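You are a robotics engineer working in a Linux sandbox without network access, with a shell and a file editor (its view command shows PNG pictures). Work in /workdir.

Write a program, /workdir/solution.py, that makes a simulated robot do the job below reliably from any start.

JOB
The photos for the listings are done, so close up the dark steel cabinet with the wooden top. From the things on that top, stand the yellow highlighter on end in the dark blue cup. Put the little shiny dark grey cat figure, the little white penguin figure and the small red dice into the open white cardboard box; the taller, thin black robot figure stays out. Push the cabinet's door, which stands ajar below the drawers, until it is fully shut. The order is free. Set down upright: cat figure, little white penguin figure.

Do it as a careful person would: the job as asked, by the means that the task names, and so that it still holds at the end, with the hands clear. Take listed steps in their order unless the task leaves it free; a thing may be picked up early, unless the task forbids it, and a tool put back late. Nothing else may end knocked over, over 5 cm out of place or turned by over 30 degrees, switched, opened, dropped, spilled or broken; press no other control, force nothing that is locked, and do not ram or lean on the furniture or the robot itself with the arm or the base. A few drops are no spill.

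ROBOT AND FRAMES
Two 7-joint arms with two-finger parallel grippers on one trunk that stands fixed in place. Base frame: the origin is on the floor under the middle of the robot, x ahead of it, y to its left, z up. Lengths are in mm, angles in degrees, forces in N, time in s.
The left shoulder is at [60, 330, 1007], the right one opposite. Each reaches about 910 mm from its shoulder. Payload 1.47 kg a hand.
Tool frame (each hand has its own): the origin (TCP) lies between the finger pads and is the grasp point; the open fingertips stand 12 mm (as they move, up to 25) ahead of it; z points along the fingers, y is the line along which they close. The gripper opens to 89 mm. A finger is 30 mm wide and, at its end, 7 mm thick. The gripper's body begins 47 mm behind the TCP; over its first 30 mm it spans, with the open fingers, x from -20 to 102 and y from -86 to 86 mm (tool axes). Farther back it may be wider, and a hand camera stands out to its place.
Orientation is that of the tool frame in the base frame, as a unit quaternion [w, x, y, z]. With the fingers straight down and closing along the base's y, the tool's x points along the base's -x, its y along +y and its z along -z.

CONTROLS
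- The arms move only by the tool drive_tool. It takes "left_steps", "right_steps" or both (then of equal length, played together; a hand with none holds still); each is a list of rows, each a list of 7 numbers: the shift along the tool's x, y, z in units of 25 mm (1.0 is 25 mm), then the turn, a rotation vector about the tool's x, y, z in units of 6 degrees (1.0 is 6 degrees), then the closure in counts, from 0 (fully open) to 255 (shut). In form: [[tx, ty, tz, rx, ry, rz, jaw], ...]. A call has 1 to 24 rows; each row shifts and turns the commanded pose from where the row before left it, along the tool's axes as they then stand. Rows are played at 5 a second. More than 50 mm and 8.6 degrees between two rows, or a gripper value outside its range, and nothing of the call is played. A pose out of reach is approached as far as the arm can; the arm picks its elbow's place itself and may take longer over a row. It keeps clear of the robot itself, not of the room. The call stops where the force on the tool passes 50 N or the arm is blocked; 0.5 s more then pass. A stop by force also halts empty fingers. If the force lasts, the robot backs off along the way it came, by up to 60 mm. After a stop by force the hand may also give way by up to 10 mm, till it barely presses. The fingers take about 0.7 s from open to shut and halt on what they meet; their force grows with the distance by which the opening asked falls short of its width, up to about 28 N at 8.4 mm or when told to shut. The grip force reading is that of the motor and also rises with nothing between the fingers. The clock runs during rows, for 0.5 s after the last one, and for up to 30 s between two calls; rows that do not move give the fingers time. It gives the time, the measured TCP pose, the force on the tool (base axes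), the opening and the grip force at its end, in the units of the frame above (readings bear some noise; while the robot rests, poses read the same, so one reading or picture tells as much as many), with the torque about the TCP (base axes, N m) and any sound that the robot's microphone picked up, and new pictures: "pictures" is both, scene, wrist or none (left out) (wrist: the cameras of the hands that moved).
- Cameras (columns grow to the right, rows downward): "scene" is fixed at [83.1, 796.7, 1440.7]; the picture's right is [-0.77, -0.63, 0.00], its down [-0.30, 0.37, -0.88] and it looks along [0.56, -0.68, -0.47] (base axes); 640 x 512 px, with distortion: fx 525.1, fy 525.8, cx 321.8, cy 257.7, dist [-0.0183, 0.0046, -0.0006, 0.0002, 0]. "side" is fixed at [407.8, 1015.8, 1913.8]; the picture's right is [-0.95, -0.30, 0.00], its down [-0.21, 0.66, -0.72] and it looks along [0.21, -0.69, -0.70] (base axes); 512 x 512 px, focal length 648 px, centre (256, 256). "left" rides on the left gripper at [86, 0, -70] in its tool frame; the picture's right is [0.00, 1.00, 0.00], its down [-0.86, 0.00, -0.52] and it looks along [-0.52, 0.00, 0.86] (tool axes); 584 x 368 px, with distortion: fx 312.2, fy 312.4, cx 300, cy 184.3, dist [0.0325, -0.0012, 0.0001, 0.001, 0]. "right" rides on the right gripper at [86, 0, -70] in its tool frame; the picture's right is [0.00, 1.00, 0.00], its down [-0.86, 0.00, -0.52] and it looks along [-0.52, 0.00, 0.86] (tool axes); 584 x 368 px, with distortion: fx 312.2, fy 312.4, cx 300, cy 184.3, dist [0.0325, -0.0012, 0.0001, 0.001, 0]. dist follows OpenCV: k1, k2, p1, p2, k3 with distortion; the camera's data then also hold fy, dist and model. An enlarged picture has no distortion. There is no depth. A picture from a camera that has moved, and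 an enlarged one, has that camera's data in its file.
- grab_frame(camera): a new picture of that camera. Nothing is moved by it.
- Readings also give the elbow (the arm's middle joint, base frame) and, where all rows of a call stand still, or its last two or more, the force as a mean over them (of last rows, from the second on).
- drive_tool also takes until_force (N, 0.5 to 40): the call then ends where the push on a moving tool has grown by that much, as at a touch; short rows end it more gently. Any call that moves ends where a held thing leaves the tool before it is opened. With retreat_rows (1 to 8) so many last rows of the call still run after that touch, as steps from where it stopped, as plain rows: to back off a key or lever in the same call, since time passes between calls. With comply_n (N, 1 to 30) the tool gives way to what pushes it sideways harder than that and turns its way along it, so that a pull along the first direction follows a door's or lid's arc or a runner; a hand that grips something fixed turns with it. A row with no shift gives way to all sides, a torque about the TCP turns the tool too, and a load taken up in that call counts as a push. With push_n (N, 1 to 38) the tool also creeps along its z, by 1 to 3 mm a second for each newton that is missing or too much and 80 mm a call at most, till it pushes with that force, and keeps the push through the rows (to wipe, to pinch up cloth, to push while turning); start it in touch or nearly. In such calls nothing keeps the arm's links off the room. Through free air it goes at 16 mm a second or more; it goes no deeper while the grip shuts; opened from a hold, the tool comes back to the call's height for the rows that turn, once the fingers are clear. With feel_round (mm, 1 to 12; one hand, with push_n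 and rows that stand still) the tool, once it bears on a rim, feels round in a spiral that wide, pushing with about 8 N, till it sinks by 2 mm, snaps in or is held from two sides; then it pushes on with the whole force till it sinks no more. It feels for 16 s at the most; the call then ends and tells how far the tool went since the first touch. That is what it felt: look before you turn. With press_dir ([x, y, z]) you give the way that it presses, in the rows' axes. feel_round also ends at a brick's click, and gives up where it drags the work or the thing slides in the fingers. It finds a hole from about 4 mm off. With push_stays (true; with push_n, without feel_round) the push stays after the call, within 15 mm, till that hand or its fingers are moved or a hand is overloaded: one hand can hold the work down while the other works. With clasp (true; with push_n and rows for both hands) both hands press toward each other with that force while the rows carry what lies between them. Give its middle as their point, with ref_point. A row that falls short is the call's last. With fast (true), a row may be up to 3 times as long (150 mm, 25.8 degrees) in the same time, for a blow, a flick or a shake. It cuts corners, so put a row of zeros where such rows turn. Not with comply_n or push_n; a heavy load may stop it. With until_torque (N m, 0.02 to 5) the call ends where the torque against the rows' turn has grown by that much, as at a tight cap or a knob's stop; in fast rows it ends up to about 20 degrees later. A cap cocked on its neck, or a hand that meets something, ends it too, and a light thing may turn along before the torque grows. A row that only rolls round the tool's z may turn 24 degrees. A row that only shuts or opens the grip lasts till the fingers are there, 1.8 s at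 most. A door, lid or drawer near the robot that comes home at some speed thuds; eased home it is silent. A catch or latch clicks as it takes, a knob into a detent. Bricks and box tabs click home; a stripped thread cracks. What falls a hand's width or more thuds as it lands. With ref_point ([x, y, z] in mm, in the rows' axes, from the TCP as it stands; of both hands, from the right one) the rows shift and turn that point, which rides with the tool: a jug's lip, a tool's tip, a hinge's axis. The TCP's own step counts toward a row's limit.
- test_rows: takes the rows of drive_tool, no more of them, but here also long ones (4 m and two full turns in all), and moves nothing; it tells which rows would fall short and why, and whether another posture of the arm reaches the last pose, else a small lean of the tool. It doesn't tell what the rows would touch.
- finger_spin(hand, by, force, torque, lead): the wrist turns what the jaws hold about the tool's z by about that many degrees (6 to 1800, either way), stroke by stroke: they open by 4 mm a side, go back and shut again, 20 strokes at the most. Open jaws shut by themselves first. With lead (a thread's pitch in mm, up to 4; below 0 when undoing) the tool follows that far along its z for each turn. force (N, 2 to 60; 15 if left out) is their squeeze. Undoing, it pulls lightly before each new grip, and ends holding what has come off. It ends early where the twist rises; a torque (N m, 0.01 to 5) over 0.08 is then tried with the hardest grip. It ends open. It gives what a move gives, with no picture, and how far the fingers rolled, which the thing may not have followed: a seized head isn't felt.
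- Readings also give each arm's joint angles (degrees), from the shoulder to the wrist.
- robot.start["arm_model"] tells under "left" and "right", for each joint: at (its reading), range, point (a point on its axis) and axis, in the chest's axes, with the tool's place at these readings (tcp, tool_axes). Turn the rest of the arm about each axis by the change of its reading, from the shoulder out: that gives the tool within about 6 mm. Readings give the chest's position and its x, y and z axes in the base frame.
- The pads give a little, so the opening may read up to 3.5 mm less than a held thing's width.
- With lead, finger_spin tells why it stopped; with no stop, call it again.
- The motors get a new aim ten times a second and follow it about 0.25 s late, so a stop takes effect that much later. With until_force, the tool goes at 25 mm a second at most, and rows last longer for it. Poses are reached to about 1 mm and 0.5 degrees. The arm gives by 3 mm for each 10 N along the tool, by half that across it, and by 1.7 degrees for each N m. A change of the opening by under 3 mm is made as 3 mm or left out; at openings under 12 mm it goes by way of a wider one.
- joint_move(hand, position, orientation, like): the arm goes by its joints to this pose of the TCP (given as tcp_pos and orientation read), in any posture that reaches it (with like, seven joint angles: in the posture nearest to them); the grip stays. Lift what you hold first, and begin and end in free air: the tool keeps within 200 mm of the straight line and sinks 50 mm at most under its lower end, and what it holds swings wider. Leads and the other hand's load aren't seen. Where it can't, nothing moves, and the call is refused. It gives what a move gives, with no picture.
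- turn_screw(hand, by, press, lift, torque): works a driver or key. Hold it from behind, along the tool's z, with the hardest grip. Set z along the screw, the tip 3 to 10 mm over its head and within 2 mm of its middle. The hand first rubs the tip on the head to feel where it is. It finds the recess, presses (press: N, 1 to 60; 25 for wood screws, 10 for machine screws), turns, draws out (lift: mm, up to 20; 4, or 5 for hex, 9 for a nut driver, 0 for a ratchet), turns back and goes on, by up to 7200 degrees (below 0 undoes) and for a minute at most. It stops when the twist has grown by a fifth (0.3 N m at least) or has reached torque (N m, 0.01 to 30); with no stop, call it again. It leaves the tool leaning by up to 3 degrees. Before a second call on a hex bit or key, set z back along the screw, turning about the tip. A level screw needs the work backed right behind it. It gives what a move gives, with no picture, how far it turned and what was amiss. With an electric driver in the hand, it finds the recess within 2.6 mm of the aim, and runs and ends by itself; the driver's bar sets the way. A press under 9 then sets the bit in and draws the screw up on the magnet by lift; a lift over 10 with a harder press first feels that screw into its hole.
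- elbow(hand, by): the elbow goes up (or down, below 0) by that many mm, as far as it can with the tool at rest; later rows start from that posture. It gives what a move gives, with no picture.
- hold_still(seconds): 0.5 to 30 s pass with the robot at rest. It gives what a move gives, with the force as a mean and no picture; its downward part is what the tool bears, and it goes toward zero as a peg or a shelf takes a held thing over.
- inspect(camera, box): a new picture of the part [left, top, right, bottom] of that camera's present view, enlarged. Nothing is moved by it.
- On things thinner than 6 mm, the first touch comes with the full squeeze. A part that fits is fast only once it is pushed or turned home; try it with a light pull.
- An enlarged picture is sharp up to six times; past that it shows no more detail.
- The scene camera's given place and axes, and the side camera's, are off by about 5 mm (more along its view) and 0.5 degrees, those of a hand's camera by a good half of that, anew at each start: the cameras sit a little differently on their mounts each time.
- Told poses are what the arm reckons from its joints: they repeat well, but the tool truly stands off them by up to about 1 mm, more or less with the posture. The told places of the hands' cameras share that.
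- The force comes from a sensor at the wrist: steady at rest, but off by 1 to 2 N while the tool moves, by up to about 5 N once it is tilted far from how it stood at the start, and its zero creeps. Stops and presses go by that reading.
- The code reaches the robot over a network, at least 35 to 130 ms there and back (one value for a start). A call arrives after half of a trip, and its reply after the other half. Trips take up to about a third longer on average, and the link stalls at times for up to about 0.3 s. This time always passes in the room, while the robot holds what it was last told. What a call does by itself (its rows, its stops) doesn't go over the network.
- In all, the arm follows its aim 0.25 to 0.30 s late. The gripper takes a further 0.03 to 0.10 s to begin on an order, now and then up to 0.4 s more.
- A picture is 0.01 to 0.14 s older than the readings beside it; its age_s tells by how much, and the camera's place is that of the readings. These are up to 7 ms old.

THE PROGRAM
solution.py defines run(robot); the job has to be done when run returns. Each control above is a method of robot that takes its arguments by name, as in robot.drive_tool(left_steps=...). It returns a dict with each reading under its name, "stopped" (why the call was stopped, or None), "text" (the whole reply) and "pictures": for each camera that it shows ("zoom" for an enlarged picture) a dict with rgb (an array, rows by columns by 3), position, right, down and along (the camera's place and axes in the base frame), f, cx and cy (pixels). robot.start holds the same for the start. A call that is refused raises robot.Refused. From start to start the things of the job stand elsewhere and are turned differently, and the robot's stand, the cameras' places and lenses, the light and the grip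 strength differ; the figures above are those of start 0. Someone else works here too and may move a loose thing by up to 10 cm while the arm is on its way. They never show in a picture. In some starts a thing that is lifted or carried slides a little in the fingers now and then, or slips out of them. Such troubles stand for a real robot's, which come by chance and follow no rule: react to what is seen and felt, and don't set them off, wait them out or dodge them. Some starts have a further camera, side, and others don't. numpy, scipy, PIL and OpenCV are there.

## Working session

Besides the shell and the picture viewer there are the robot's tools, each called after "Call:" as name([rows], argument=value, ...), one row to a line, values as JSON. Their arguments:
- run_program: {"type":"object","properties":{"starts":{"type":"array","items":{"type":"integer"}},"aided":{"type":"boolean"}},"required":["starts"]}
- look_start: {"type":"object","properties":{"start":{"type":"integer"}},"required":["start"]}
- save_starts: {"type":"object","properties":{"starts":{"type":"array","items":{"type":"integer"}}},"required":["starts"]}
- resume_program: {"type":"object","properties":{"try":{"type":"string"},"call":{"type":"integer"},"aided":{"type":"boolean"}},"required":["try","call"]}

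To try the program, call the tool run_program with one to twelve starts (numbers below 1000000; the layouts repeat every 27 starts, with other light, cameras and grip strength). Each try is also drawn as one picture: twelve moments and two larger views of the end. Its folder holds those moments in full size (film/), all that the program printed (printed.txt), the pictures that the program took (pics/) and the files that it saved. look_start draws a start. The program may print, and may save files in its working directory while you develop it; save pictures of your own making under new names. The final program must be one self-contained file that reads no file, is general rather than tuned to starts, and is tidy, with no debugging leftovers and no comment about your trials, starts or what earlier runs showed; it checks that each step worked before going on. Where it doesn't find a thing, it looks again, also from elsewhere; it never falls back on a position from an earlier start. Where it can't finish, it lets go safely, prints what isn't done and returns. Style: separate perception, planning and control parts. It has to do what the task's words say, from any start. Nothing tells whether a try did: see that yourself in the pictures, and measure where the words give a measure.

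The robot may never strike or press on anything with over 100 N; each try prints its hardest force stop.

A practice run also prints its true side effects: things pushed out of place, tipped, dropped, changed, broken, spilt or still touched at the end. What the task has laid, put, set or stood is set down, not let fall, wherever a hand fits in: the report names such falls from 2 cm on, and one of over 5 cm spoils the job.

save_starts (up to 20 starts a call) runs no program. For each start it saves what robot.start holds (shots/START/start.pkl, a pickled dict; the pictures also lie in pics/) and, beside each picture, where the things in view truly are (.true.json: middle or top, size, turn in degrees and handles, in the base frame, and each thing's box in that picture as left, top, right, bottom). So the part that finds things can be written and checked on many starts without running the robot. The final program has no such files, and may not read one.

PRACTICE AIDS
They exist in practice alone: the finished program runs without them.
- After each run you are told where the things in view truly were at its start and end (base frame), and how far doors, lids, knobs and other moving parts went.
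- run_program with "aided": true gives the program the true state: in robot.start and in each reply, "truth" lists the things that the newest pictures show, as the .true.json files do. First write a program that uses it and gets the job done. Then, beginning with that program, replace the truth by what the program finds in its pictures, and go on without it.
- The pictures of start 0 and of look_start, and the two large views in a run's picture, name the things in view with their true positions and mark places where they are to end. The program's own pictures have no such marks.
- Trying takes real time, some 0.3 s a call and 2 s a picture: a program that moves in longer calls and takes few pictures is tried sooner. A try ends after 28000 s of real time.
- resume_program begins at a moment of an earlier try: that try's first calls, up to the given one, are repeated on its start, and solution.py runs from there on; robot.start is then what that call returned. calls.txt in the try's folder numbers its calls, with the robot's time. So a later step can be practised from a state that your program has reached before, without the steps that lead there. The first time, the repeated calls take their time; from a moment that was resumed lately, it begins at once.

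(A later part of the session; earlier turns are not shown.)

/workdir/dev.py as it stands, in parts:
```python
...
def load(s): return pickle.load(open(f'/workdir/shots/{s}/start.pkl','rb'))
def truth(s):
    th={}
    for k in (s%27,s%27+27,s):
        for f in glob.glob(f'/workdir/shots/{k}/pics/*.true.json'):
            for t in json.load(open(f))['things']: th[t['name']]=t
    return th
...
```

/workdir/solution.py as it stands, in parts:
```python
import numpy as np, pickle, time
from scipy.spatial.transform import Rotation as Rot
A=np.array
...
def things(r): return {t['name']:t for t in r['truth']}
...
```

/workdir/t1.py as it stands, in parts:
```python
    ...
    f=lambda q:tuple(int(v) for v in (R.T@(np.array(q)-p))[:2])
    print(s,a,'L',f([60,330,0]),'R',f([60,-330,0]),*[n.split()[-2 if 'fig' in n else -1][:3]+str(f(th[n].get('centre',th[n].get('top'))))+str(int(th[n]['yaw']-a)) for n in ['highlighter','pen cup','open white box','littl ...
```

View /workdir/v/a.png

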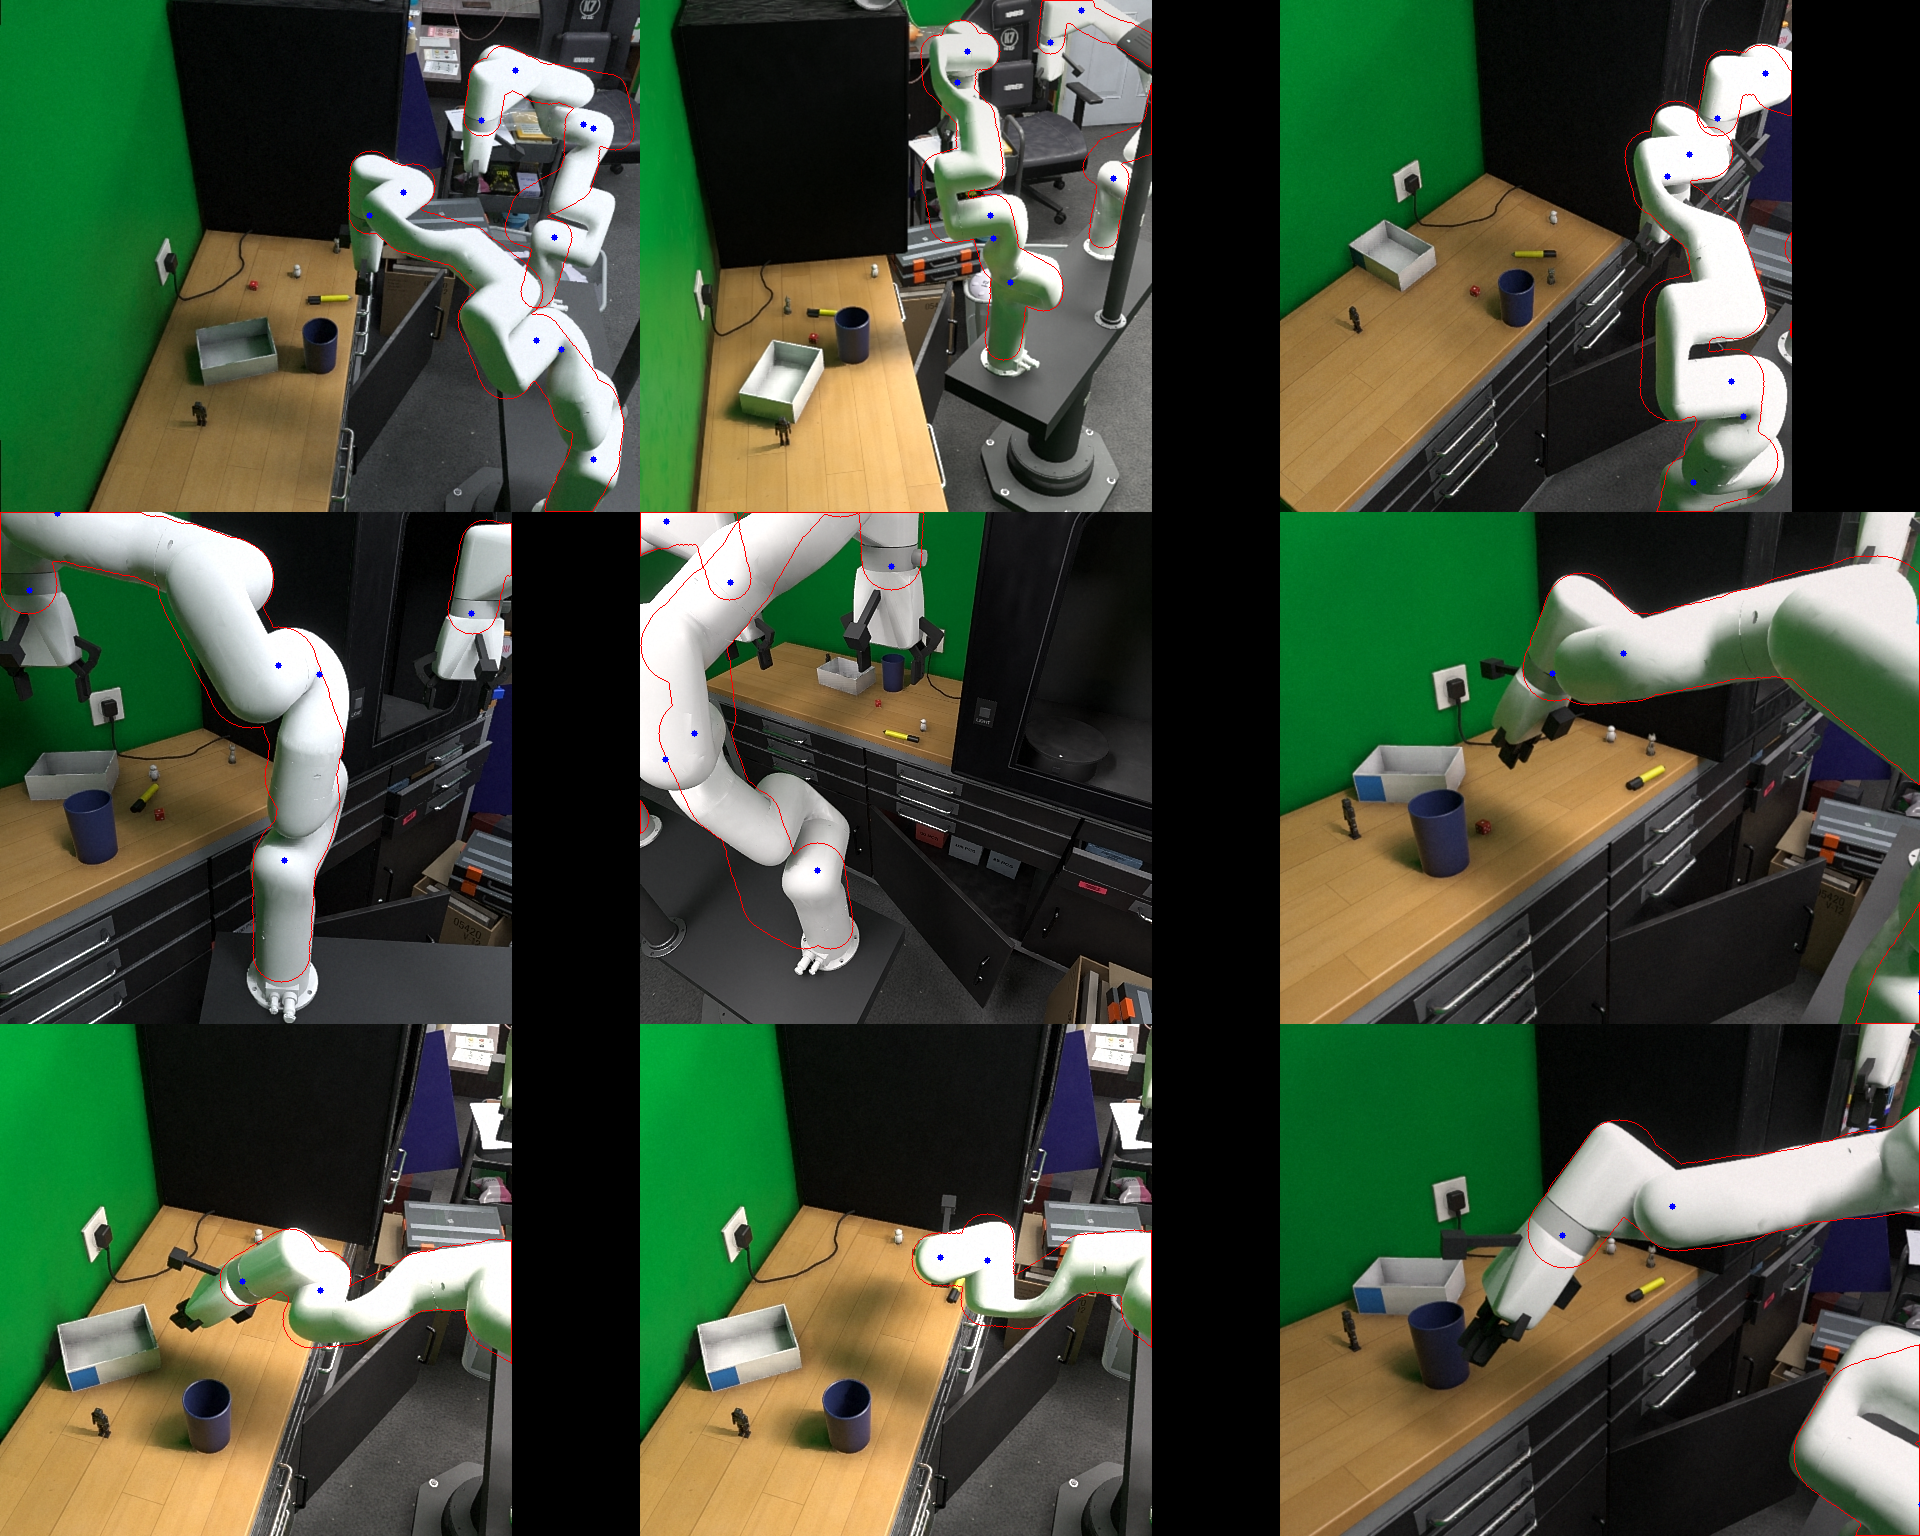

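```bash
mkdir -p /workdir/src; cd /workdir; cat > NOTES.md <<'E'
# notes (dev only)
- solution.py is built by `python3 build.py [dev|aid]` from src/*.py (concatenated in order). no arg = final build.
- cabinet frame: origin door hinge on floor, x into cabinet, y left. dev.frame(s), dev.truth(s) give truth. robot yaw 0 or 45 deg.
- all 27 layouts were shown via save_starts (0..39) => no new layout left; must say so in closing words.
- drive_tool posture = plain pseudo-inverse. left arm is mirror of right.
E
cat > src/10_models.py <<'E'
"""Clear the cabinet's top into the cup and the box, and push the cabinet's door shut.

Parts: models (sizes of the furniture, the things and the robot), perception (pictures to poses),
planning (grasps, set-downs and free paths), control (robot calls) and the job itself.
Lengths are in mm, poses are 4x4 matrices in the base frame, joint angles are in radians.
"""
from collections import namedtuple
from itertools import permutations, product

import cv2
import numpy as np
from scipy.optimize import least_squares
from scipy.spatial.transform import Rotation

# ======================================================================================
# MODELS
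# ======================================================================================

HANDS = ("left", "right")
UP = np.array([0.0, 0.0, 1.0])


class Setback(Exception):
    """A step did not work out; the job looks again and plans anew."""


def shift(x=0.0, y=0.0, z=0.0):
    """Translation(s) as pose matrices; the arguments broadcast."""
    xyz = np.stack(np.broadcast_arrays(x, y, z), -1)
    pose = np.tile(np.eye(4), xyz.shape[:-1] + (1, 1))
    pose[..., :3, 3] = xyz
    return pose


def turn(axis, degrees):
    """Rotation(s) about the axis 'x', 'y' or 'z' as pose matrices."""
    angle = np.radians(degrees)
    i, j = {"x": (1, 2), "y": (2, 0), "z": (0, 1)}[axis]
    pose = np.tile(np.eye(4), np.shape(angle) + (1, 1))
    pose[..., i, i] = pose[..., j, j] = np.cos(angle)
    pose[..., j, i], pose[..., i, j] = np.sin(angle), -np.sin(angle)
    return pose


def leaning(tilt):
    """Tool pointing down and leaning toward +x by `tilt` degrees, its camera on the +x side."""
    return turn("y", -np.asarray(tilt, float)) @ turn("x", 180)


def apply(pose, points):
    return np.asarray(points, float) @ pose[:3, :3].T + pose[:3, 3]


def moved(pose, offset):
    pose = pose.copy()
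    pose[..., :3, 3] += offset
    return pose


def heading(vector):
    return np.degrees(np.arctan2(vector[..., 1], vector[..., 0]))


def norm(vectors):
    return np.linalg.norm(vectors, axis=-1)


def grid(*axes):
    """All combinations of the axes' values, one flat array per axis."""
    return [a.ravel() for a in np.meshgrid(*axes, indexing="ij")]


def beads(start, end, radius, gap):
    """A row of spheres (x, y, z, radius) at most `gap` apart."""
    count = int(np.ceil(norm(np.subtract(end, start)) / gap)) + 1
    return np.c_[np.linspace(start, end, count), np.full(count, radius)]


def placed(pose, spheres):
    return np.c_[apply(pose, spheres[:, :3]), spheres[:, 3]]


# ---- Furniture, in the cabinet's frame: origin under the door's hinge, x inward, y to the left.
TOP = 930.0
TOP_FRONT, TOP_BACK, TOP_RIGHT, TOP_LEFT = -3.0, 455.0, -305.0, 695.0
DOOR_WIDTH, DOOR_THICKNESS, DOOR_BOTTOM, DOOR_TOP = 627.0, 20.0, 165.0, 600.0
CARCASS = ((-5, -1300, 0), (TOP_BACK, 700, TOP))
FIXTURES = (
    ((-66, -1000, 920), (TOP_BACK, TOP_RIGHT + 2, 1610)),   # light tent
    ((TOP_BACK, -1500, 0), (600, 1500, 2500)),              # wall
    ((412, -65, TOP), (TOP_BACK, 25, 1105)),                # socket, plug and hanging cord
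    ((-38, -325, 640), (0, -105, 850)),                     # drawer handles
    ((-38, 200, 640), (0, 445, 850)),                       # drawer handles of the left neighbour
    ((-38, 35, 300), (0, 75, 490)),                         # its door handle
    ((-150, -1300, 600), (0, -630, 900)),                   # open drawers of the right neighbour
    ((-900, -1500, 0), (0, -700, 720)),                     # boxes on the floor
)
CORD = ((445, -28), (405, -45), (365, -78), (335, -118), (316, -160), (325, -198), (341, -235), (346, -275), (341, -303))

# ---- Things. Their frames have z along their axis and the origin at their foot.
CAT, PENGUIN, DICE, PEN = "cat figure", "penguin figure", "dice", "highlighter"
CUP, BOX, ROBOT_FIGURE = "cup", "box", "robot figure"
FIGURES = (CAT, PENGUIN)
BOX_HALF, BOX_HEIGHT, BOX_WALL, BOX_FLOOR = (85.0, 60.0), 60.0, 2.5, 3.0
CUP_FOOT_RADIUS, CUP_RIM_RADIUS, CUP_HEIGHT, CUP_WALL, CUP_FLOOR = 35.0, 40.0, 110.0, 3.5, 4.0

# length along the axis, height of the axis when lying, jaw opening to take it and to let it go,
# and spheres that stand in for it as an obstacle
Shape = namedtuple("Shape", "length lying_height take_opening release_opening spheres")
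SHAPES = {
    CAT: Shape(50, 9.0, 46, 32, np.array([(0, 0, 10, 12.0), (0, 0, 24, 9), (0, 0, 40, 11)])),
    PENGUIN: Shape(39, 8.5, 46, 34, np.array([(0, 0, 11, 12.5), (0, 0, 20, 10), (0, 0, 31, 9)])),
    DICE: Shape(19, 9.5, 46, 31, np.array([(0, 0, 9.5, 14.0)])),
    PEN: Shape(99, 7.5, 42, 28, np.r_[beads((0, 0, 9), (0, 0, 24), 12, 8), beads((0, 0, 34), (0, 0, 92), 7.5, 8)]),
    ROBOT_FIGURE: Shape(75, 8.0, 0, 0, beads((0, 0, 12), (0, 0, 62), 19, 17)),
}

# ---- Robot: stand, joint chain (modified DH: twist sign, length, offset) and link shapes.
STAND = (((-135, -465, 690), (175, 465, 740)), ((-100, -100, 0), (100, 100, 690)), ((-140, -35, 740), (-70, 35, 1900)))
SHOULDER = {"left": np.array([60.0, 330.0, 1007.0]), "right": np.array([60.0, -330.0, 1007.0])}
CHAIN = ((0, 0, 0), (-1, 0, 0), (1, 0, 293), (1, 52.5, 0), (1, 77.5, 342.5), (1, 0, 0), (-1, 76, 97))
FLANGE_TO_TCP = 149.8
JOINT_LOW = np.radians([-168, -108, -168, 14, -168, -70, -168])
JOINT_HIGH = np.radians([168, 108, 168, 145, 168, 160, 168])
READING_SIGN = {"left": np.array([-1, 1, -1, -1, -1, 1, -1]), "right": np.array([1, 1, 1, -1, 1, 1, 1])}
READING_ZERO = np.array([0, 0, 0, 180.0, 0, 0, 0])
LINKS = (  # link, capsule ends and radius for the right arm; the left arm is its mirror image
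    (0, (0, 0, -200), (0, 0, 0), 50), (0, (0, 0, 0), (0, 80, 0), 50),
    (1, (0, 0, 80), (0, -60, 80), 50), (1, (0, -60, 80), (0, -150, 0), 50),
    (2, (0, 0, -140), (20, 0, -10), 50), (2, (52.5, 0, 0), (52.5, -78, 0), 47),
    (3, (0, 0, 78), (77.5, -80, 74), 47), (3, (77.5, -80, 74), (77.5, -90, 0), 48),
    (4, (0, 0, -230), (0, 0, -150), 43), (4, (0, 0, -150), (0, 52, -60), 39), (4, (0, 52, -60), (0, 52, 0), 41),
    (5, (0, 0, -30), (0, 0, 30), 42), (5, (0, 0, 0), (76, 0, 0), 42),
)
PAD_HALF_WIDTH, PAD_LENGTH, PAD_THICKNESS, FULL_OPENING = 16.0, 40.0, 7.0, 89.0


def link_spheres(hand):
    """The link that carries each sphere of the arm, and the spheres in their links' frames."""
    rows = [(link, beads(a, b, radius, 40)) for link, a, b, radius in LINKS]
    owner = np.concatenate([np.full(len(s), link) for link, s in rows])
    spheres = np.concatenate([s for _, s in rows])
    if hand == "left":
        spheres[np.arange(len(owner)), np.where(owner % 2, 2, 1)] *= -1
    return owner, spheres


def fingertip(opening):
    """How far the fingertips stand ahead of the TCP."""
    return 25.3 - 55 + np.sqrt(55 ** 2 - (opening / 2 - 9) ** 2)


def both_fingers(spheres):
    return np.r_[spheres, spheres * (1, -1, 1, 1)]


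def pad_spheres(opening):
    tip, y = fingertip(opening), opening / 2 + PAD_THICKNESS / 2
    rows = [beads((x, y, tip - 3.5), (x, y, tip - PAD_LENGTH + 3.5), 3.5, 6) for x in np.linspace(-12.5, 12.5, 5)]
    return both_fingers(np.concatenate(rows))


def housing_spheres(opening):
    """Close-fitting spheres for all of the gripper but its pads."""
    tip, half = fingertip(opening), opening / 2
    joint = np.array([0, half + 11, tip - 45])
    corner = (0, np.interp(opening, (0, 19, 54, 89), (47, 55, 69, 80)), np.interp(opening, (0, 19, 54, 89), (-42, -44, -53, -65)))
    finger = [beads((x, half + 9.5, tip - 13), (x, half + 9.5, tip - 40), 4.5, 7) for x in (-4, 4)]
    finger += [beads(joint + (x, 0, 0), (x, 22, -52), 6, 8) for x in (-9, 0, 9)]
    finger += [beads(joint, corner, 7.5, 8), beads(corner, (0, 45, -78), 7.5, 9)]
    body = []
    for z, back, front in ((-56, -11, 20), (-69, -13, 21), (-83, -15, 22), (-98, -18, 23)):
        outline = [(back, -42, z), (back, 42, z), (front, 42, z), (front, -42, z)]
        body += [beads(a, b, 10, 14)[1:] for a, b in zip(outline, outline[1:] + outline[:1])]
    body += [beads((4, -28, -56), (4, 28, -56), 10, 14), beads((0, -20, -122), (0, 20, -122), 35, 14)]
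    body += [beads((0, 0, -155), (0, 0, -250), 41, 24), [(0, 42, -160, 13)]]
    body += [beads((x, -13, z), (x, 13, z), 5, 9) for x, z in product((-51, -38), (-85, -99, -114))]
    body += [beads((35, 0, -120), (83, 0, -90), 7, 9), [(90.5, 0, -82, 20)]]
    return np.concatenate([both_fingers(np.concatenate(finger))] + body)


def hull_spheres(opening):
    """A few generous spheres that enclose the whole gripper."""
    tip, half = fingertip(opening), opening / 2
    finger = [(x, half + 5, tip - z, 14) for x, z in product((-8, 8), (9, 26))]
    finger += [(0, half + 11, tip - 48, 22), (0, 44 + 0.3 * opening, -45 - 0.2 * opening, 21),
               (4, 32, -72, 36), (2, 22, -115, 41)]
    body = [(4, 0, -72, 36), (-42, 0, -99, 29), (60, 0, -105, 20), (90.5, 0, -82, 22),
            (0, 5, -160, 50), (0, 0, -205, 45), (0, 0, -250, 44)]
    return np.r_[both_fingers(np.array(finger)), body]


E
cat > src/30_planning.py <<'E'
# ======================================================================================
# PLANNING
# ======================================================================================

# ---- Kinematics, for whole batches of postures at once.

def link_frames(hand, q):
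    """Axes and origin (x, y, z, o) of each link for postures q of shape (n, 7)."""
    x, y, z = (np.tile(axis, (len(q), 1)) for axis in np.eye(3))
    origin, frames = np.tile(SHOULDER[hand], (len(q), 1)), []
    cosines, sines = np.cos(q.T)[..., None], np.sin(q.T)[..., None]
    for (twist, length, offset), c, s in zip(CHAIN, cosines, sines):
        if twist:
            y, z = twist * z, -twist * y
        origin = origin + length * x + offset * z
        x, y = c * x + s * y, c * y - s * x
        frames.append((x, y, z, origin))
    return np.array(frames).transpose(2, 0, 3, 1)


def tool_poses(frames):
    poses = np.tile(np.eye(4), (len(frames), 1, 1))
    poses[:, :3] = frames[:, 6]
    return moved(poses, FLANGE_TO_TCP * poses[:, :3, 2])


def tool_at(hand, q):
    return tool_poses(link_frames(hand, q[None]))[0]


def solve_postures(hand, targets, q, rounds=30):
    """Least joint motion from q to the target poses, as the arm's own controller does it.

    Returns the postures and which of them reach their target inside the joint limits.
    """
    q, lever = q.copy(), 250.0
    todo, reached = np.arange(len(q)), np.zeros(len(q), bool)
    for _ in range(rounds):
        frames = link_frames(hand, q[todo])
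        poses = tool_poses(frames)
        twist = Rotation.from_matrix(targets[todo, :3, :3] @ poses[:, :3, :3].transpose(0, 2, 1)).as_rotvec()
        error = np.c_[(targets[todo, :3, 3] - poses[:, :3, 3]) / lever, twist]
        reached[todo] = norm(error) < 5e-4
        keep = ~reached[todo]
        todo, frames, poses, error = todo[keep], frames[keep], poses[keep], error[keep]
        if not len(todo):
            break
        axes, arms = frames[..., 2], (poses[:, None, :3, 3] - frames[..., 3]) / lever
        columns = np.concatenate([np.cross(axes, arms), axes], -1)
        damping = (1e-5 + 0.02 * norm(error) ** 2)[:, None, None] * np.eye(6)
        step = (columns @ np.linalg.solve(columns.transpose(0, 2, 1) @ columns + damping, error[..., None]))[..., 0]
        q[todo] += step / np.maximum(1, np.abs(step).max(1, keepdims=True) / 0.4)
        q[todo, 3] = np.minimum(q[todo, 3], JOINT_HIGH[3] + 0.05)
    return q, reached & within_limits(q)


def within_limits(q):
    return np.all((q > JOINT_LOW) & (q < JOINT_HIGH), -1)


def wrapped(angles):
    return (angles + np.pi) % (2 * np.pi) - np.pi


def fresh_postures(hand, targets, swivel):
    """Elbow-up postures for the targets, the elbow swung sideways by about `swivel` degrees."""
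    wrist = targets[:, :3, 3] - 247 * targets[:, :3, 2] - SHOULDER[hand]
    q = np.tile(np.radians([0, 0, swivel, 70, 0, 50, 0.0]), (len(targets), 1))
    q[:, 0] = np.arctan2(wrist[:, 1], wrist[:, 0]) - 0.8 * np.radians(swivel)
    q[:, 1] = np.radians(15) - np.arctan2(wrist[:, 2] - 100, norm(wrist[:, :2]))
    poses = tool_poses(link_frames(hand, q))
    relative = poses[:, :3, :3].transpose(0, 2, 1) @ targets[:, :3, :3]
    q[:, 6] = np.arctan2(relative[:, 1, 0] - relative[:, 0, 1], relative[:, 0, 0] + relative[:, 1, 1])
    q, _ = solve_postures(hand, targets, q)
    return solve_postures(hand, targets, wrapped(q), 1)


def wrist_distance(hand, targets):
    """Least distance of the wrist from the shoulder at these tool poses."""
    hub = targets[:, :3, 3] - 247 * targets[:, :3, 2] - SHOULDER[hand]
    along = np.sum(hub * targets[:, :3, 2], 1)
    return np.hypot(along, np.sqrt(np.maximum(norm(hub) ** 2 - along ** 2, 0)) - 76)


def blend(start, end, fractions):
    """Poses on the straight way from start to end."""
    fractions = np.asarray(fractions)[:, None]
    twist = Rotation.from_matrix(start[:3, :3].T @ end[:3, :3]).as_rotvec()
    poses = shift(*(start[:3, 3] + fractions * (end[:3, 3] - start[:3, 3])).T)
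    poses[:, :3, :3] = start[:3, :3] @ Rotation.from_rotvec(fractions * twist).as_matrix()
    return poses


def pose_gap(a, b):
    """Distance and angle (degrees) between two poses."""
    return norm(a[:3, 3] - b[:3, 3]), np.degrees(Rotation.from_matrix(a[:3, :3].T @ b[:3, :3]).magnitude())


# ---- Obstacles: functions that give the distance of points (3, ...) from them.

def in_frame(frame, points):
    """Coordinates of points in an upright frame."""
    (c, s), (ox, oy, oz) = frame[:2, 0].tolist(), frame[:3, 3].tolist()
    x, y = points[0] - ox, points[1] - oy
    return c * x + s * y, c * y - s * x, points[2] - oz


def block(frame, low, high):
    def distance(points):
        return np.sqrt(sum(np.maximum(np.abs(v - (a + b) / 2) - (b - a) / 2, 0) ** 2
                           for v, a, b in zip(in_frame(frame, points), low, high)))
    return distance


def box_walls(frame):
    def distance(points):
        x, y, z = in_frame(frame, points)
        x, y = np.abs(x) - (BOX_HALF[0] - BOX_WALL / 2), np.abs(y) - (BOX_HALF[1] - BOX_WALL / 2)
        aside = np.hypot(np.maximum(x, 0), np.maximum(y, 0)) - np.minimum(np.maximum(x, y), 0)
        return np.hypot(np.maximum(aside - BOX_WALL / 2, 0), np.maximum(z - BOX_HEIGHT, 0))
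    return distance


def cup_wall(frame):
    def distance(points):
        x, y, z = in_frame(frame, points)
        radius = CUP_FOOT_RADIUS + (CUP_RIM_RADIUS - CUP_FOOT_RADIUS) * np.minimum(z / CUP_HEIGHT, 1) - CUP_WALL / 2
        return np.hypot(np.maximum(np.abs(np.hypot(x, y) - radius) - CUP_WALL / 2, 0), np.maximum(z - CUP_HEIGHT, 0))
    return distance


def balls(spheres):
    spheres = spheres.tolist()

    def distance(points):
        nearest = np.inf
        for x, y, z, r in spheres:
            nearest = np.minimum(nearest, np.sqrt((points[0] - x) ** 2 + (points[1] - y) ** 2 + (points[2] - z) ** 2) - r)
        return nearest
    return distance


def door_blocks(cabinet, angle):
    frame = cabinet @ turn("z", -angle)
    return [block(frame, (0, -DOOR_WIDTH, DOOR_BOTTOM), (DOOR_THICKNESS, 0, DOOR_TOP)),
            block(frame, (-40, -600, 310), (0, -570, 480))]


def carried(poses, spheres):
    """Centres (3, n, m) of spheres that ride with each of the poses."""
    centres = poses[:, :3, :3].astype(np.float32) @ spheres[:, :3].T.astype(np.float32)
    return (centres + poses[:, :3, 3:].astype(np.float32)).transpose(1, 0, 2)


def least_gap(obstacles, centres, radii):
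    gap = np.full(centres.shape[1], 1e3)
    for obstacle in obstacles:
        gap = np.minimum(gap, (obstacle(centres) - radii.astype(np.float32)).min(1))
    return gap


def shortfall(value, wanted, least):
    """Cost that grows from 0 at `wanted` to 1 at `least`, and is infinite beyond it."""
    lack = np.maximum((wanted - value) / (wanted - least), 0)
    return np.where(lack > 1, np.inf, lack ** 2)


class Space:
    """The room as one arm has to mind it."""

    ARMS = {hand: link_spheres(hand) for hand in HANDS}

    def __init__(self, world, hand, without=(), door=True):
        self.hand, self.cabinet = hand, world.cabinet
        other = HANDS[1 - HANDS.index(hand)]
        frames = link_frames(other, world.postures[other][None])
        partner = np.r_[np.c_[self.arm_centres(other, frames)[:, 0].T, self.ARMS[other][1][:, 3]],
                        placed(tool_poses(frames)[0], hull_spheres(FULL_OPENING))]
        self.partner = balls(partner + (0, 0, 0, 20))
        self.stand = [block(np.eye(4), *corners) for corners in STAND]
        self.carcass = block(world.cabinet, *CARCASS)
        self.obstacles = [block(world.cabinet, *corners) for corners in FIXTURES]
        cord = np.concatenate([beads((*a, TOP + 4), (*b, TOP + 4), 7, 25) for a, b in zip(CORD, CORD[1:])])
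        self.obstacles.append(balls(placed(world.cabinet, cord)))
        if door:
            self.obstacles += door_blocks(world.cabinet, world.door_angle)
        for name, pose in world.things.items():
            if name not in without:
                self.obstacles.append(box_walls(pose) if name == BOX else cup_wall(pose) if name == CUP
                                      else balls(placed(pose, SHAPES[name].spheres)))

    @classmethod
    def arm_centres(cls, hand, frames):
        owner, spheres = cls.ARMS[hand]
        centres = np.einsum("nmij,mj->inm", frames[:, owner], np.c_[spheres[:, :3], np.ones(len(owner))])
        return centres.astype(np.float32)

    def gripper_gap(self, poses, opening, obstacles=None, enough=14.0):
        """Clearance of the gripper, exact where it is under `enough`."""
        hull, fine = hull_spheres(opening), np.r_[pad_spheres(opening), housing_spheres(opening)]
        centres, gap = carried(poses, hull), np.full(len(poses), enough)
        for obstacle in self.obstacles if obstacles is None else obstacles:
            near = np.flatnonzero((least_gap([obstacle], centres, hull[:, 3]) < gap) & (gap > 0))
            for part in np.array_split(near, len(near) // 1000 + 1):
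                gap[part] = np.minimum(gap[part], least_gap([obstacle], carried(poses[part], fine), fine[:, 3]))
        return gap

    def arm_gap(self, q):
        """Clearance of the arm from the room, the other arm and itself."""
        frames, (owner, spheres) = link_frames(self.hand, q), self.ARMS[self.hand]
        centres, radii, hull = self.arm_centres(self.hand, frames), spheres[:, 3], hull_spheres(60)
        hand = carried(tool_poses(frames), hull)
        free = owner > 0
        gap = least_gap(self.obstacles + self.stand + [self.carcass, self.partner], centres[..., free], radii[free])
        gap = np.minimum(gap, least_gap(self.stand + [self.partner], hand, hull[:, 3]))
        for inner, outer, outer_radii, slack in ((owner < 3, hand, hull[:, 3], 0),
                                                 (owner < 2, centres[..., owner > 3], radii[owner > 3], 5),
                                                 (owner == 4, hand[..., :-3], hull[:-3, 3], 10)):
            apart = np.sqrt(np.sum((centres[..., inner, None] - outer[:, :, None]) ** 2, 0))
            gap = np.minimum(gap, (apart - radii[inner, None] - outer_radii).min((1, 2)) + slack)
        return gap

    def travel_gap(self, q, opening, load=None):
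        """Clearance of the whole arm, with what it holds (spheres in the tool's frame)."""
        poses, obstacles = tool_poses(link_frames(self.hand, q)), self.obstacles + [self.carcass]
        gap = np.minimum(self.arm_gap(q), self.gripper_gap(poses, opening, obstacles, 30.0))
        if load is not None:
            centres = carried(poses, load)
            gap = np.minimum(gap, least_gap(obstacles + [self.partner], centres, load[:, 3]))
        return gap

    def postures(self, *stages):
        """Postures that follow each row of tool poses through the stages. Returns cost, first and last posture."""
        count = len(stages[0])
        cost, first, last = np.full(count, np.inf), np.zeros((count, 7)), np.zeros((count, 7))
        for swivel in (0, 35, -35, 70, -70):
            todo = np.flatnonzero(cost > 0.3 + abs(swivel) / 100)
            if not len(todo):
                break
            start, ok = fresh_postures(self.hand, stages[0][todo], swivel)
            todo, start = todo[ok], start[ok]
            q, worst = start, np.zeros(len(todo))
            for stage in stages if len(todo) else ():
                q, ok = solve_postures(self.hand, stage[todo], q, 12)
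                margin = np.degrees(np.minimum(q - JOINT_LOW, JOINT_HIGH - q)[:, [0, 1, 2, 4, 5, 6]].min(1))
                here = 2 * shortfall(self.arm_gap(q), 35, 10) + shortfall(margin, 20, 3)
                worst = np.maximum(worst, np.where(ok, here, np.inf))
            worst += abs(swivel) / 200
            better = worst < cost[todo]
            cost[todo[better]], first[todo[better]], last[todo[better]] = worst[better], start[better], q[better]
        return cost, first, last


E
cat > src/32_paths.py <<'E'
# ---- Free paths in joint space.

JOINT_SWEEP = np.array([700, 700, 500, 500, 250, 280, 110.0])  # mm that a radian of each joint may move the hand


def between(a, b, step=12.0):
    return np.linspace(a, b, int(norm((b - a) * JOINT_SWEEP) / step) + 2)


def free_path(space, start, goal, opening, load=None):
    """Postures whose straight connections lead from start to goal with room to spare, or None.

    A load is kept low over the top, so that it would not fall far.
    """
    ends = np.array([start, goal])
    end_gaps = space.travel_gap(ends, opening, load)
    end_spots = apply(np.linalg.inv(space.cabinet), tool_poses(link_frames(space.hand, ends))[:, :3, 3])

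    def is_free(q, room, headroom):
        from_ends = norm((q[:, None] - ends) * JOINT_SWEEP)
        needed = np.minimum(room, (np.minimum(end_gaps, room) - 1.5 + 0.04 * from_ends).min(1))
        free = space.travel_gap(q, opening, load) > needed
        if load is not None:
            spots = apply(np.linalg.inv(space.cabinet), tool_poses(link_frames(space.hand, q))[:, :3, 3])
            free &= (spots[:, 0] > min(end_spots[:, 0].min() - 8, 50)) & (spots[:, 2] < end_spots[:, 2].max() + headroom)
        return free

    random = np.random.default_rng(0)
    for room, headroom in ((22, 60), (14, 120), (9, 300)):
        def leg_is_free(a, b):
            q = between(a, b)
            return is_free(q[::6], room, headroom).all() and is_free(q, room, headroom).all()

        if leg_is_free(start, goal):
            return [start, goal]
        stops = np.concatenate([raised_postures(space.hand, start, goal), scattered_postures(random, start, goal)])
        stops = stops[is_free(stops, room, headroom)]
        path = shortest_route(np.r_[ends, stops], leg_is_free)
        if path is not None:
            return path
    return None


def raised_postures(hand, start, goal):
    """Stops above and around the straight way of the tool."""
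    fractions, dx, dy, dz = grid(np.linspace(0, 1, 5), (-60, 0, 60), (-60, 0, 60), (0, 45, 110))
    targets = moved(blend(tool_at(hand, start), tool_at(hand, goal), fractions), np.c_[dx, dy, dz])
    q, ok = solve_postures(hand, targets, start + fractions[:, None] * (goal - start))
    return q[ok]


def scattered_postures(random, start, goal, count=500):
    spread = random.uniform(0.05, 0.7, (count, 1)) * random.normal(size=(count, 7))
    q = start + random.uniform(0, 1, (count, 1)) * (goal - start) + spread
    return q[within_limits(q)]


def shortest_route(stops, leg_is_free, most_checks=250):
    """Shortest way from stop 0 to stop 1; legs are only checked once they lie on it."""
    length = norm((stops[:, None] - stops) * JOINT_SWEEP)
    cost, checked = length + length ** 2 / 2000 + 40, set()
    while len(checked) < most_checks:
        _, before = dijkstra(np.where(np.isfinite(cost), cost, 0), indices=0, return_predecessors=True)
        if before[1] < 0:
            return None
        route = [1]
        while route[0]:
            route.insert(0, before[route[0]])
        for leg in zip(route, route[1:]):
            if leg not in checked:
                checked.add(leg)
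                if not leg_is_free(*stops[list(leg)]):
                    cost[leg] = cost[leg[::-1]] = np.inf
                    break
        else:
            return list(stops[route])
    return None


E
cat > src/34_grasps.py <<'E'
# ---- Grips and set-downs.

# Candidate ways to stand at a thing: the thing's pose, the tool's pose there and above it, the index
# of the grip, the cost, and the arm's postures below and above.
Stance = namedtuple("Stance", "thing tool above grip cost low high")
Move = namedtuple("Move", "hand grip take put final cost")
RELAY_COST = 3.0


def grip_at(height, angle, pad_x, pad_z):
    """Tool pose in a thing's frame: the axis point at `height` lies at (pad_x, pad_z) between the pads."""
    return shift(z=height) @ leaning(angle) @ shift(-pad_x, 0, -pad_z)


def low_pad_point(tilt, height):
    """Middle of the leaning pad at `height` above its lowest corner."""
    c, s = np.cos(np.radians(tilt)), abs(np.sin(np.radians(tilt)))
    back, front = -height * s / c, min(height * c / max(s, 1e-6), (2 * PAD_HALF_WIDTH - height * s) / c)
    ahead = (back + front) / 2
    x = -PAD_HALF_WIDTH + height * s + ahead * c
    return (x if tilt >= 0 else -x), fingertip(16) - height * c + ahead * s


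def grips_for(name):
    """The ways to hold a thing, as tool poses in its frame, and their costs."""
    shape, grips = SHAPES[name], []
    if name == DICE:
        for tilt in (0, 15, 25, 35, 45, 55):
            grips.append((grip_at(9.5, tilt, *low_pad_point(tilt, 8.0)), 0.4 * (tilt / 45) ** 2))
    if name in FIGURES:
        heights = {CAT: ((15, 0), (22, 0.3), (30, 0.6), (36, 1.0)), PENGUIN: ((15, 0), (20, 0.3), (25, 0.6), (30, 1.0))}
        for tilt, (height, cost) in product((0, 15, 25, 35, 45, 55), heights[name]):
            grips.append((grip_at(height, tilt, -8 * min(1, tilt / 25), fingertip(16) - 8), cost + 0.4 * (tilt / 45) ** 2))
    if name != DICE:
        heights = {CAT: (37,), PENGUIN: (31,), PEN: (14, 45, 78)}[name]
        for height, tilt, side in product(heights, (-38, -20, 0, 20, 35, 48, 60), (-90, 90)):
            grip = grip_at(height, tilt + side, *low_pad_point(tilt, shape.lying_height - 1.0))
            grips.append((grip, 0.0 if name == PEN else 2.0))
    return np.array([g for g, _ in grips]), np.array([c for _, c in grips])


def is_upright(pose):
    return pose[2, 2] > 0.9


def lying_pose(name, x, y, direction, floor=TOP):
    """Pose of a thing that lies with its middle at (x, y) and its top end toward `direction`."""
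    shape = SHAPES[name]
    return shift(x, y, floor + shape.lying_height) @ turn("z", direction) @ turn("y", 90) @ shift(z=-shape.length / 2)


def middle(name, pose):
    return apply(pose, (0, 0, SHAPES[name].length / 2)) if name in SHAPES else pose[:3, 3]


def look_alikes(name, pose, slack):
    """Poses that are the same to the jaws, with costs. With `slack` also ones into which the jaws turn the thing."""
    if name in FIGURES and is_upright(pose):
        return pose @ turn("z", np.arange(0, 360, 10)), np.zeros(36)
    rolls = (0, 90, 180, 270) if name == DICE else (0, 180)
    roll, askew = grid(rolls, (-36, -24, -12, 0, 12, 24, 36) if slack else (0,))
    centre = shift(*middle(name, pose))
    return centre @ turn("z", askew) @ np.linalg.inv(centre) @ pose @ turn("z", roll), (askew / 18) ** 2


def in_box(world, name, pose):
    x, y, _ = apply(np.linalg.inv(world.things[BOX]), middle(name, pose))
    return abs(x) < BOX_HALF[0] and abs(y) < BOX_HALF[1]


def way_up(tools, height):
    """Offsets that lift the tools by `height`, drawing leaning ones back a little."""
    return np.asarray(height)[..., None] * (UP - 0.3 * tools[..., :3, 2] * (1, 1, 0))


def select(stances, index):
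    return Stance(*(field[index] for field in stances))


def stances(space, name, poses, costs, grips, opening, floor, rise, groups=None, tries=24):
    """The best few stances of each group (by default, of each grip) at the thing's candidate poses."""
    which, grip = grid(np.arange(len(poses)), np.arange(len(grips)))
    tools, cost = poses[which] @ grips[grip], costs[which].astype(float)
    group = grip if groups is None else grip * (groups.max() + 1) + groups[which]
    lift = rise(poses[which], tools)
    reach = np.maximum(wrist_distance(space.hand, tools), wrist_distance(space.hand, moved(tools, lift)))
    cost += 1.5 * shortfall(-reach, -590, -643) + shortfall(wrist_distance(space.hand, tools), 280, 170)
    keep = np.flatnonzero(np.isfinite(cost) & (tools[:, 2, 2] < -0.2))

    def narrow(extra):
        cost[keep] += extra
        return keep[np.isfinite(cost[keep])]

    for spheres, wanted, least in ((pad_spheres(16)[::7], 0.1, 0.0), (housing_spheres(opening), 10, 4)):
        heights = tools[keep, 2, :3] @ spheres[:, :3].T + tools[keep, 2, 3:] - spheres[:, 3]
        keep = narrow(shortfall(heights.min(1) - floor, wanted, least))
    shape = SHAPES[name].spheres
    keep = narrow(shortfall(least_gap(space.obstacles, carried(poses[which[keep]], shape), shape[:, 3]), 1e3, -1e6) * 0)
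    gap = space.gripper_gap(tools[keep], opening)
    keep = narrow(2.5 * shortfall(gap, 12, 3))
    keep = best_of_groups(keep, cost, group, 3 * tries)
    gap = space.gripper_gap(tools[keep], opening)
    on_the_way = np.min([space.gripper_gap(moved(tools[keep], f * lift[keep]), opening) for f in (0.12, 0.3, 0.6, 1)], 0)
    keep = narrow(2.5 * (shortfall(np.minimum(gap, on_the_way), 12, 3) - shortfall(gap, 12, 3)))
    keep = best_of_groups(keep, cost, group, tries)
    extra, low, high = space.postures(*(moved(tools[keep], f * lift[keep]) for f in (0, 0.5, 1)))
    found = Stance(poses[which[keep]], tools[keep], moved(tools[keep], lift[keep]), grip[keep], cost[keep] + extra, low, high)
    return select(found, np.argsort(found.cost)[:np.isfinite(extra).sum()])


def best_of_groups(index, cost, group, count):
    index = index[np.lexsort((cost[index], group[index]))]
    rank = np.arange(len(index)) - np.searchsorted(group[index], group[index])
    return index[rank < count]


def rise_by(height):
    return lambda things, tools: way_up(tools, height)


def takes(world, space, name, pose, grips):
    poses, costs = look_alikes(name, pose, slack=True)
    boxed = in_box(world, name, pose)
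    return stances(space, name, poses, costs, grips, SHAPES[name].take_opening - 6 * boxed, TOP + BOX_FLOOR * boxed, rise_by(75))


def tool_headings(hand, target, grip, spread):
    """Yaws of a thing at `target` that let the held tool lean away from the shoulder, give or take `spread`."""
    lean = grip[:3, 2] if norm(grip[:2, 2]) > 0.1 else grip[:3, 0]
    return heading(target - SHOULDER[hand]) - heading(lean) + np.asarray(spread)


def box_puts(world, space, name, grips, step=10.0):
    """Stances that set the thing down in the box, grouped by the spot."""
    box = world.things[BOX]
    spots = np.c_[tuple(grid(np.arange(-60, 60.1, step), np.arange(-36, 36.1, step * 0.9)))]
    drops = (0, 6, 12) if name == DICE else (0,)
    spot, yaw, drop = grid(np.arange(len(spots)), np.arange(0, 360, 12), drops)
    x, y, _ = apply(box, np.c_[spots[spot], np.zeros(len(spot))]).T
    poses = shift(x, y, TOP + BOX_FLOOR + drop) @ turn("z", yaw + heading(box[:3, 0]))
    shape = SHAPES[name].spheres
    costs = drop / 6 + 2 * shortfall(least_gap(space.obstacles, carried(poses, shape), shape[:, 3]), 16, 6)
    ok = np.isfinite(costs)
    cell = np.unique(np.round(spots / 20), axis=0, return_inverse=True)[1].ravel()
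    return stances(space, name, poses[ok], costs[ok], grips, SHAPES[name].release_opening, TOP + BOX_FLOOR,
                   rise_by(72), cell[spot[ok]], tries=2)


def cup_puts(world, space, grips):
    """Stances that stand the highlighter in the cup."""
    cup, shape = shift(*world.things[CUP][:3, 3]), SHAPES[PEN]
    flip, lean, foot, drop = grid((0, 1), np.arange(-24, 25, 6), np.arange(-18, 19, 6), (0, 4, 8, 12))
    ends = np.array([np.eye(4), shift(z=shape.length) @ turn("y", 180)])
    inside = shift(foot, 0, CUP_FLOOR + drop + 8 * np.abs(np.sin(np.radians(lean))) * (1 - flip)) @ turn("y", lean) @ ends[flip]
    wall = [cup_wall(np.eye(4))]
    costs = drop / 6 + (lean / 30) ** 2 + (foot / 25) ** 2
    costs += shortfall(least_gap(wall, carried(inside, shape.spheres), shape.spheres[:, 3]), 10, 3)
    found = []
    for index, grip in enumerate(grips):
        tools = inside @ grip
        fit = costs + 2.5 * shortfall(space.gripper_gap(tools, shape.release_opening, wall), 12, 3)
        fit[tools[:, 2, 2] > -0.2] = np.inf
        best = best_of_groups(np.flatnonzero(np.isfinite(fit)), fit, lean, 1)
        if len(best):
            pick, yaw = grid(best, np.arange(0, 360, 12))
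            some = stances(space, PEN, cup @ turn("z", yaw) @ inside[pick], costs[pick], grip[None], shape.release_opening,
                           TOP + CUP_FLOOR, out_of_cup)
            found.append(some._replace(grip=some.grip + index))
    return joined(found)


def out_of_cup(things, tools):
    """Offsets that draw the highlighter out with its lower end well inside the rim."""
    axis = things[:, :3, 2] * np.sign(things[:, 2:3, 2])
    return 124 * (UP + 0.5 * axis * (1, 1, 0))


def joined(parts):
    if not parts:
        return Stance(*(np.zeros(0, int),) * 7)
    every = Stance(*map(np.concatenate, zip(*parts)))
    return select(every, np.argsort(every.cost))


def goal_puts(world, space, name, grips):
    return cup_puts(world, space, grips) if name == PEN else box_puts(world, space, name, grips)


def free_spots(world, name, count=7):
    """Roomy spots on the top, apart from each other, where a thing can be put down in between."""
    space = Space(world, HANDS[0], without=(name,))
    x, y = grid(np.arange(70, 260, 20), np.arange(-200, 320, 20))
    spots = apply(world.cabinet, np.c_[x, y, np.full(len(x), TOP + 20)])
    room = least_gap(space.obstacles, spots.T[..., None], np.zeros(1))
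    room[[in_box(world, BOX, shift(*spot)) for spot in spots]] = 0
    reach = np.array([norm(spots - SHOULDER[hand]) for hand in HANDS])
    score = np.minimum(room, 110) - 0.15 * np.abs(reach[0] - 600) - 0.1 * np.maximum(reach[1] - 700, 0) * (reach[1].min() < 700)
    score[room < SHAPES[name].length / 2 + 25] = -np.inf
    chosen = []
    while len(chosen) < count and np.isfinite(score.max()):
        chosen.append(spots[score.argmax()])
        score[norm(spots - chosen[-1]) < 65] = -np.inf
    return chosen


def resting_poses(world, name, lying):
    """Poses on free spots of the top; upright ones and, if asked for, lying ones."""
    poses = []
    for x, y, _ in free_spots(world, name):
        if name == DICE:
            poses += [shift(x, y, TOP) @ turn("z", yaw) for yaw in (0, 30, 60)]
        elif name != PEN:
            poses.append(shift(x, y, TOP))
        if lying and name != DICE:
            poses += [lying_pose(name, x, y, direction) for direction in range(0, 360, 30)]
    return poses


def top_puts(space, name, rests, grips):
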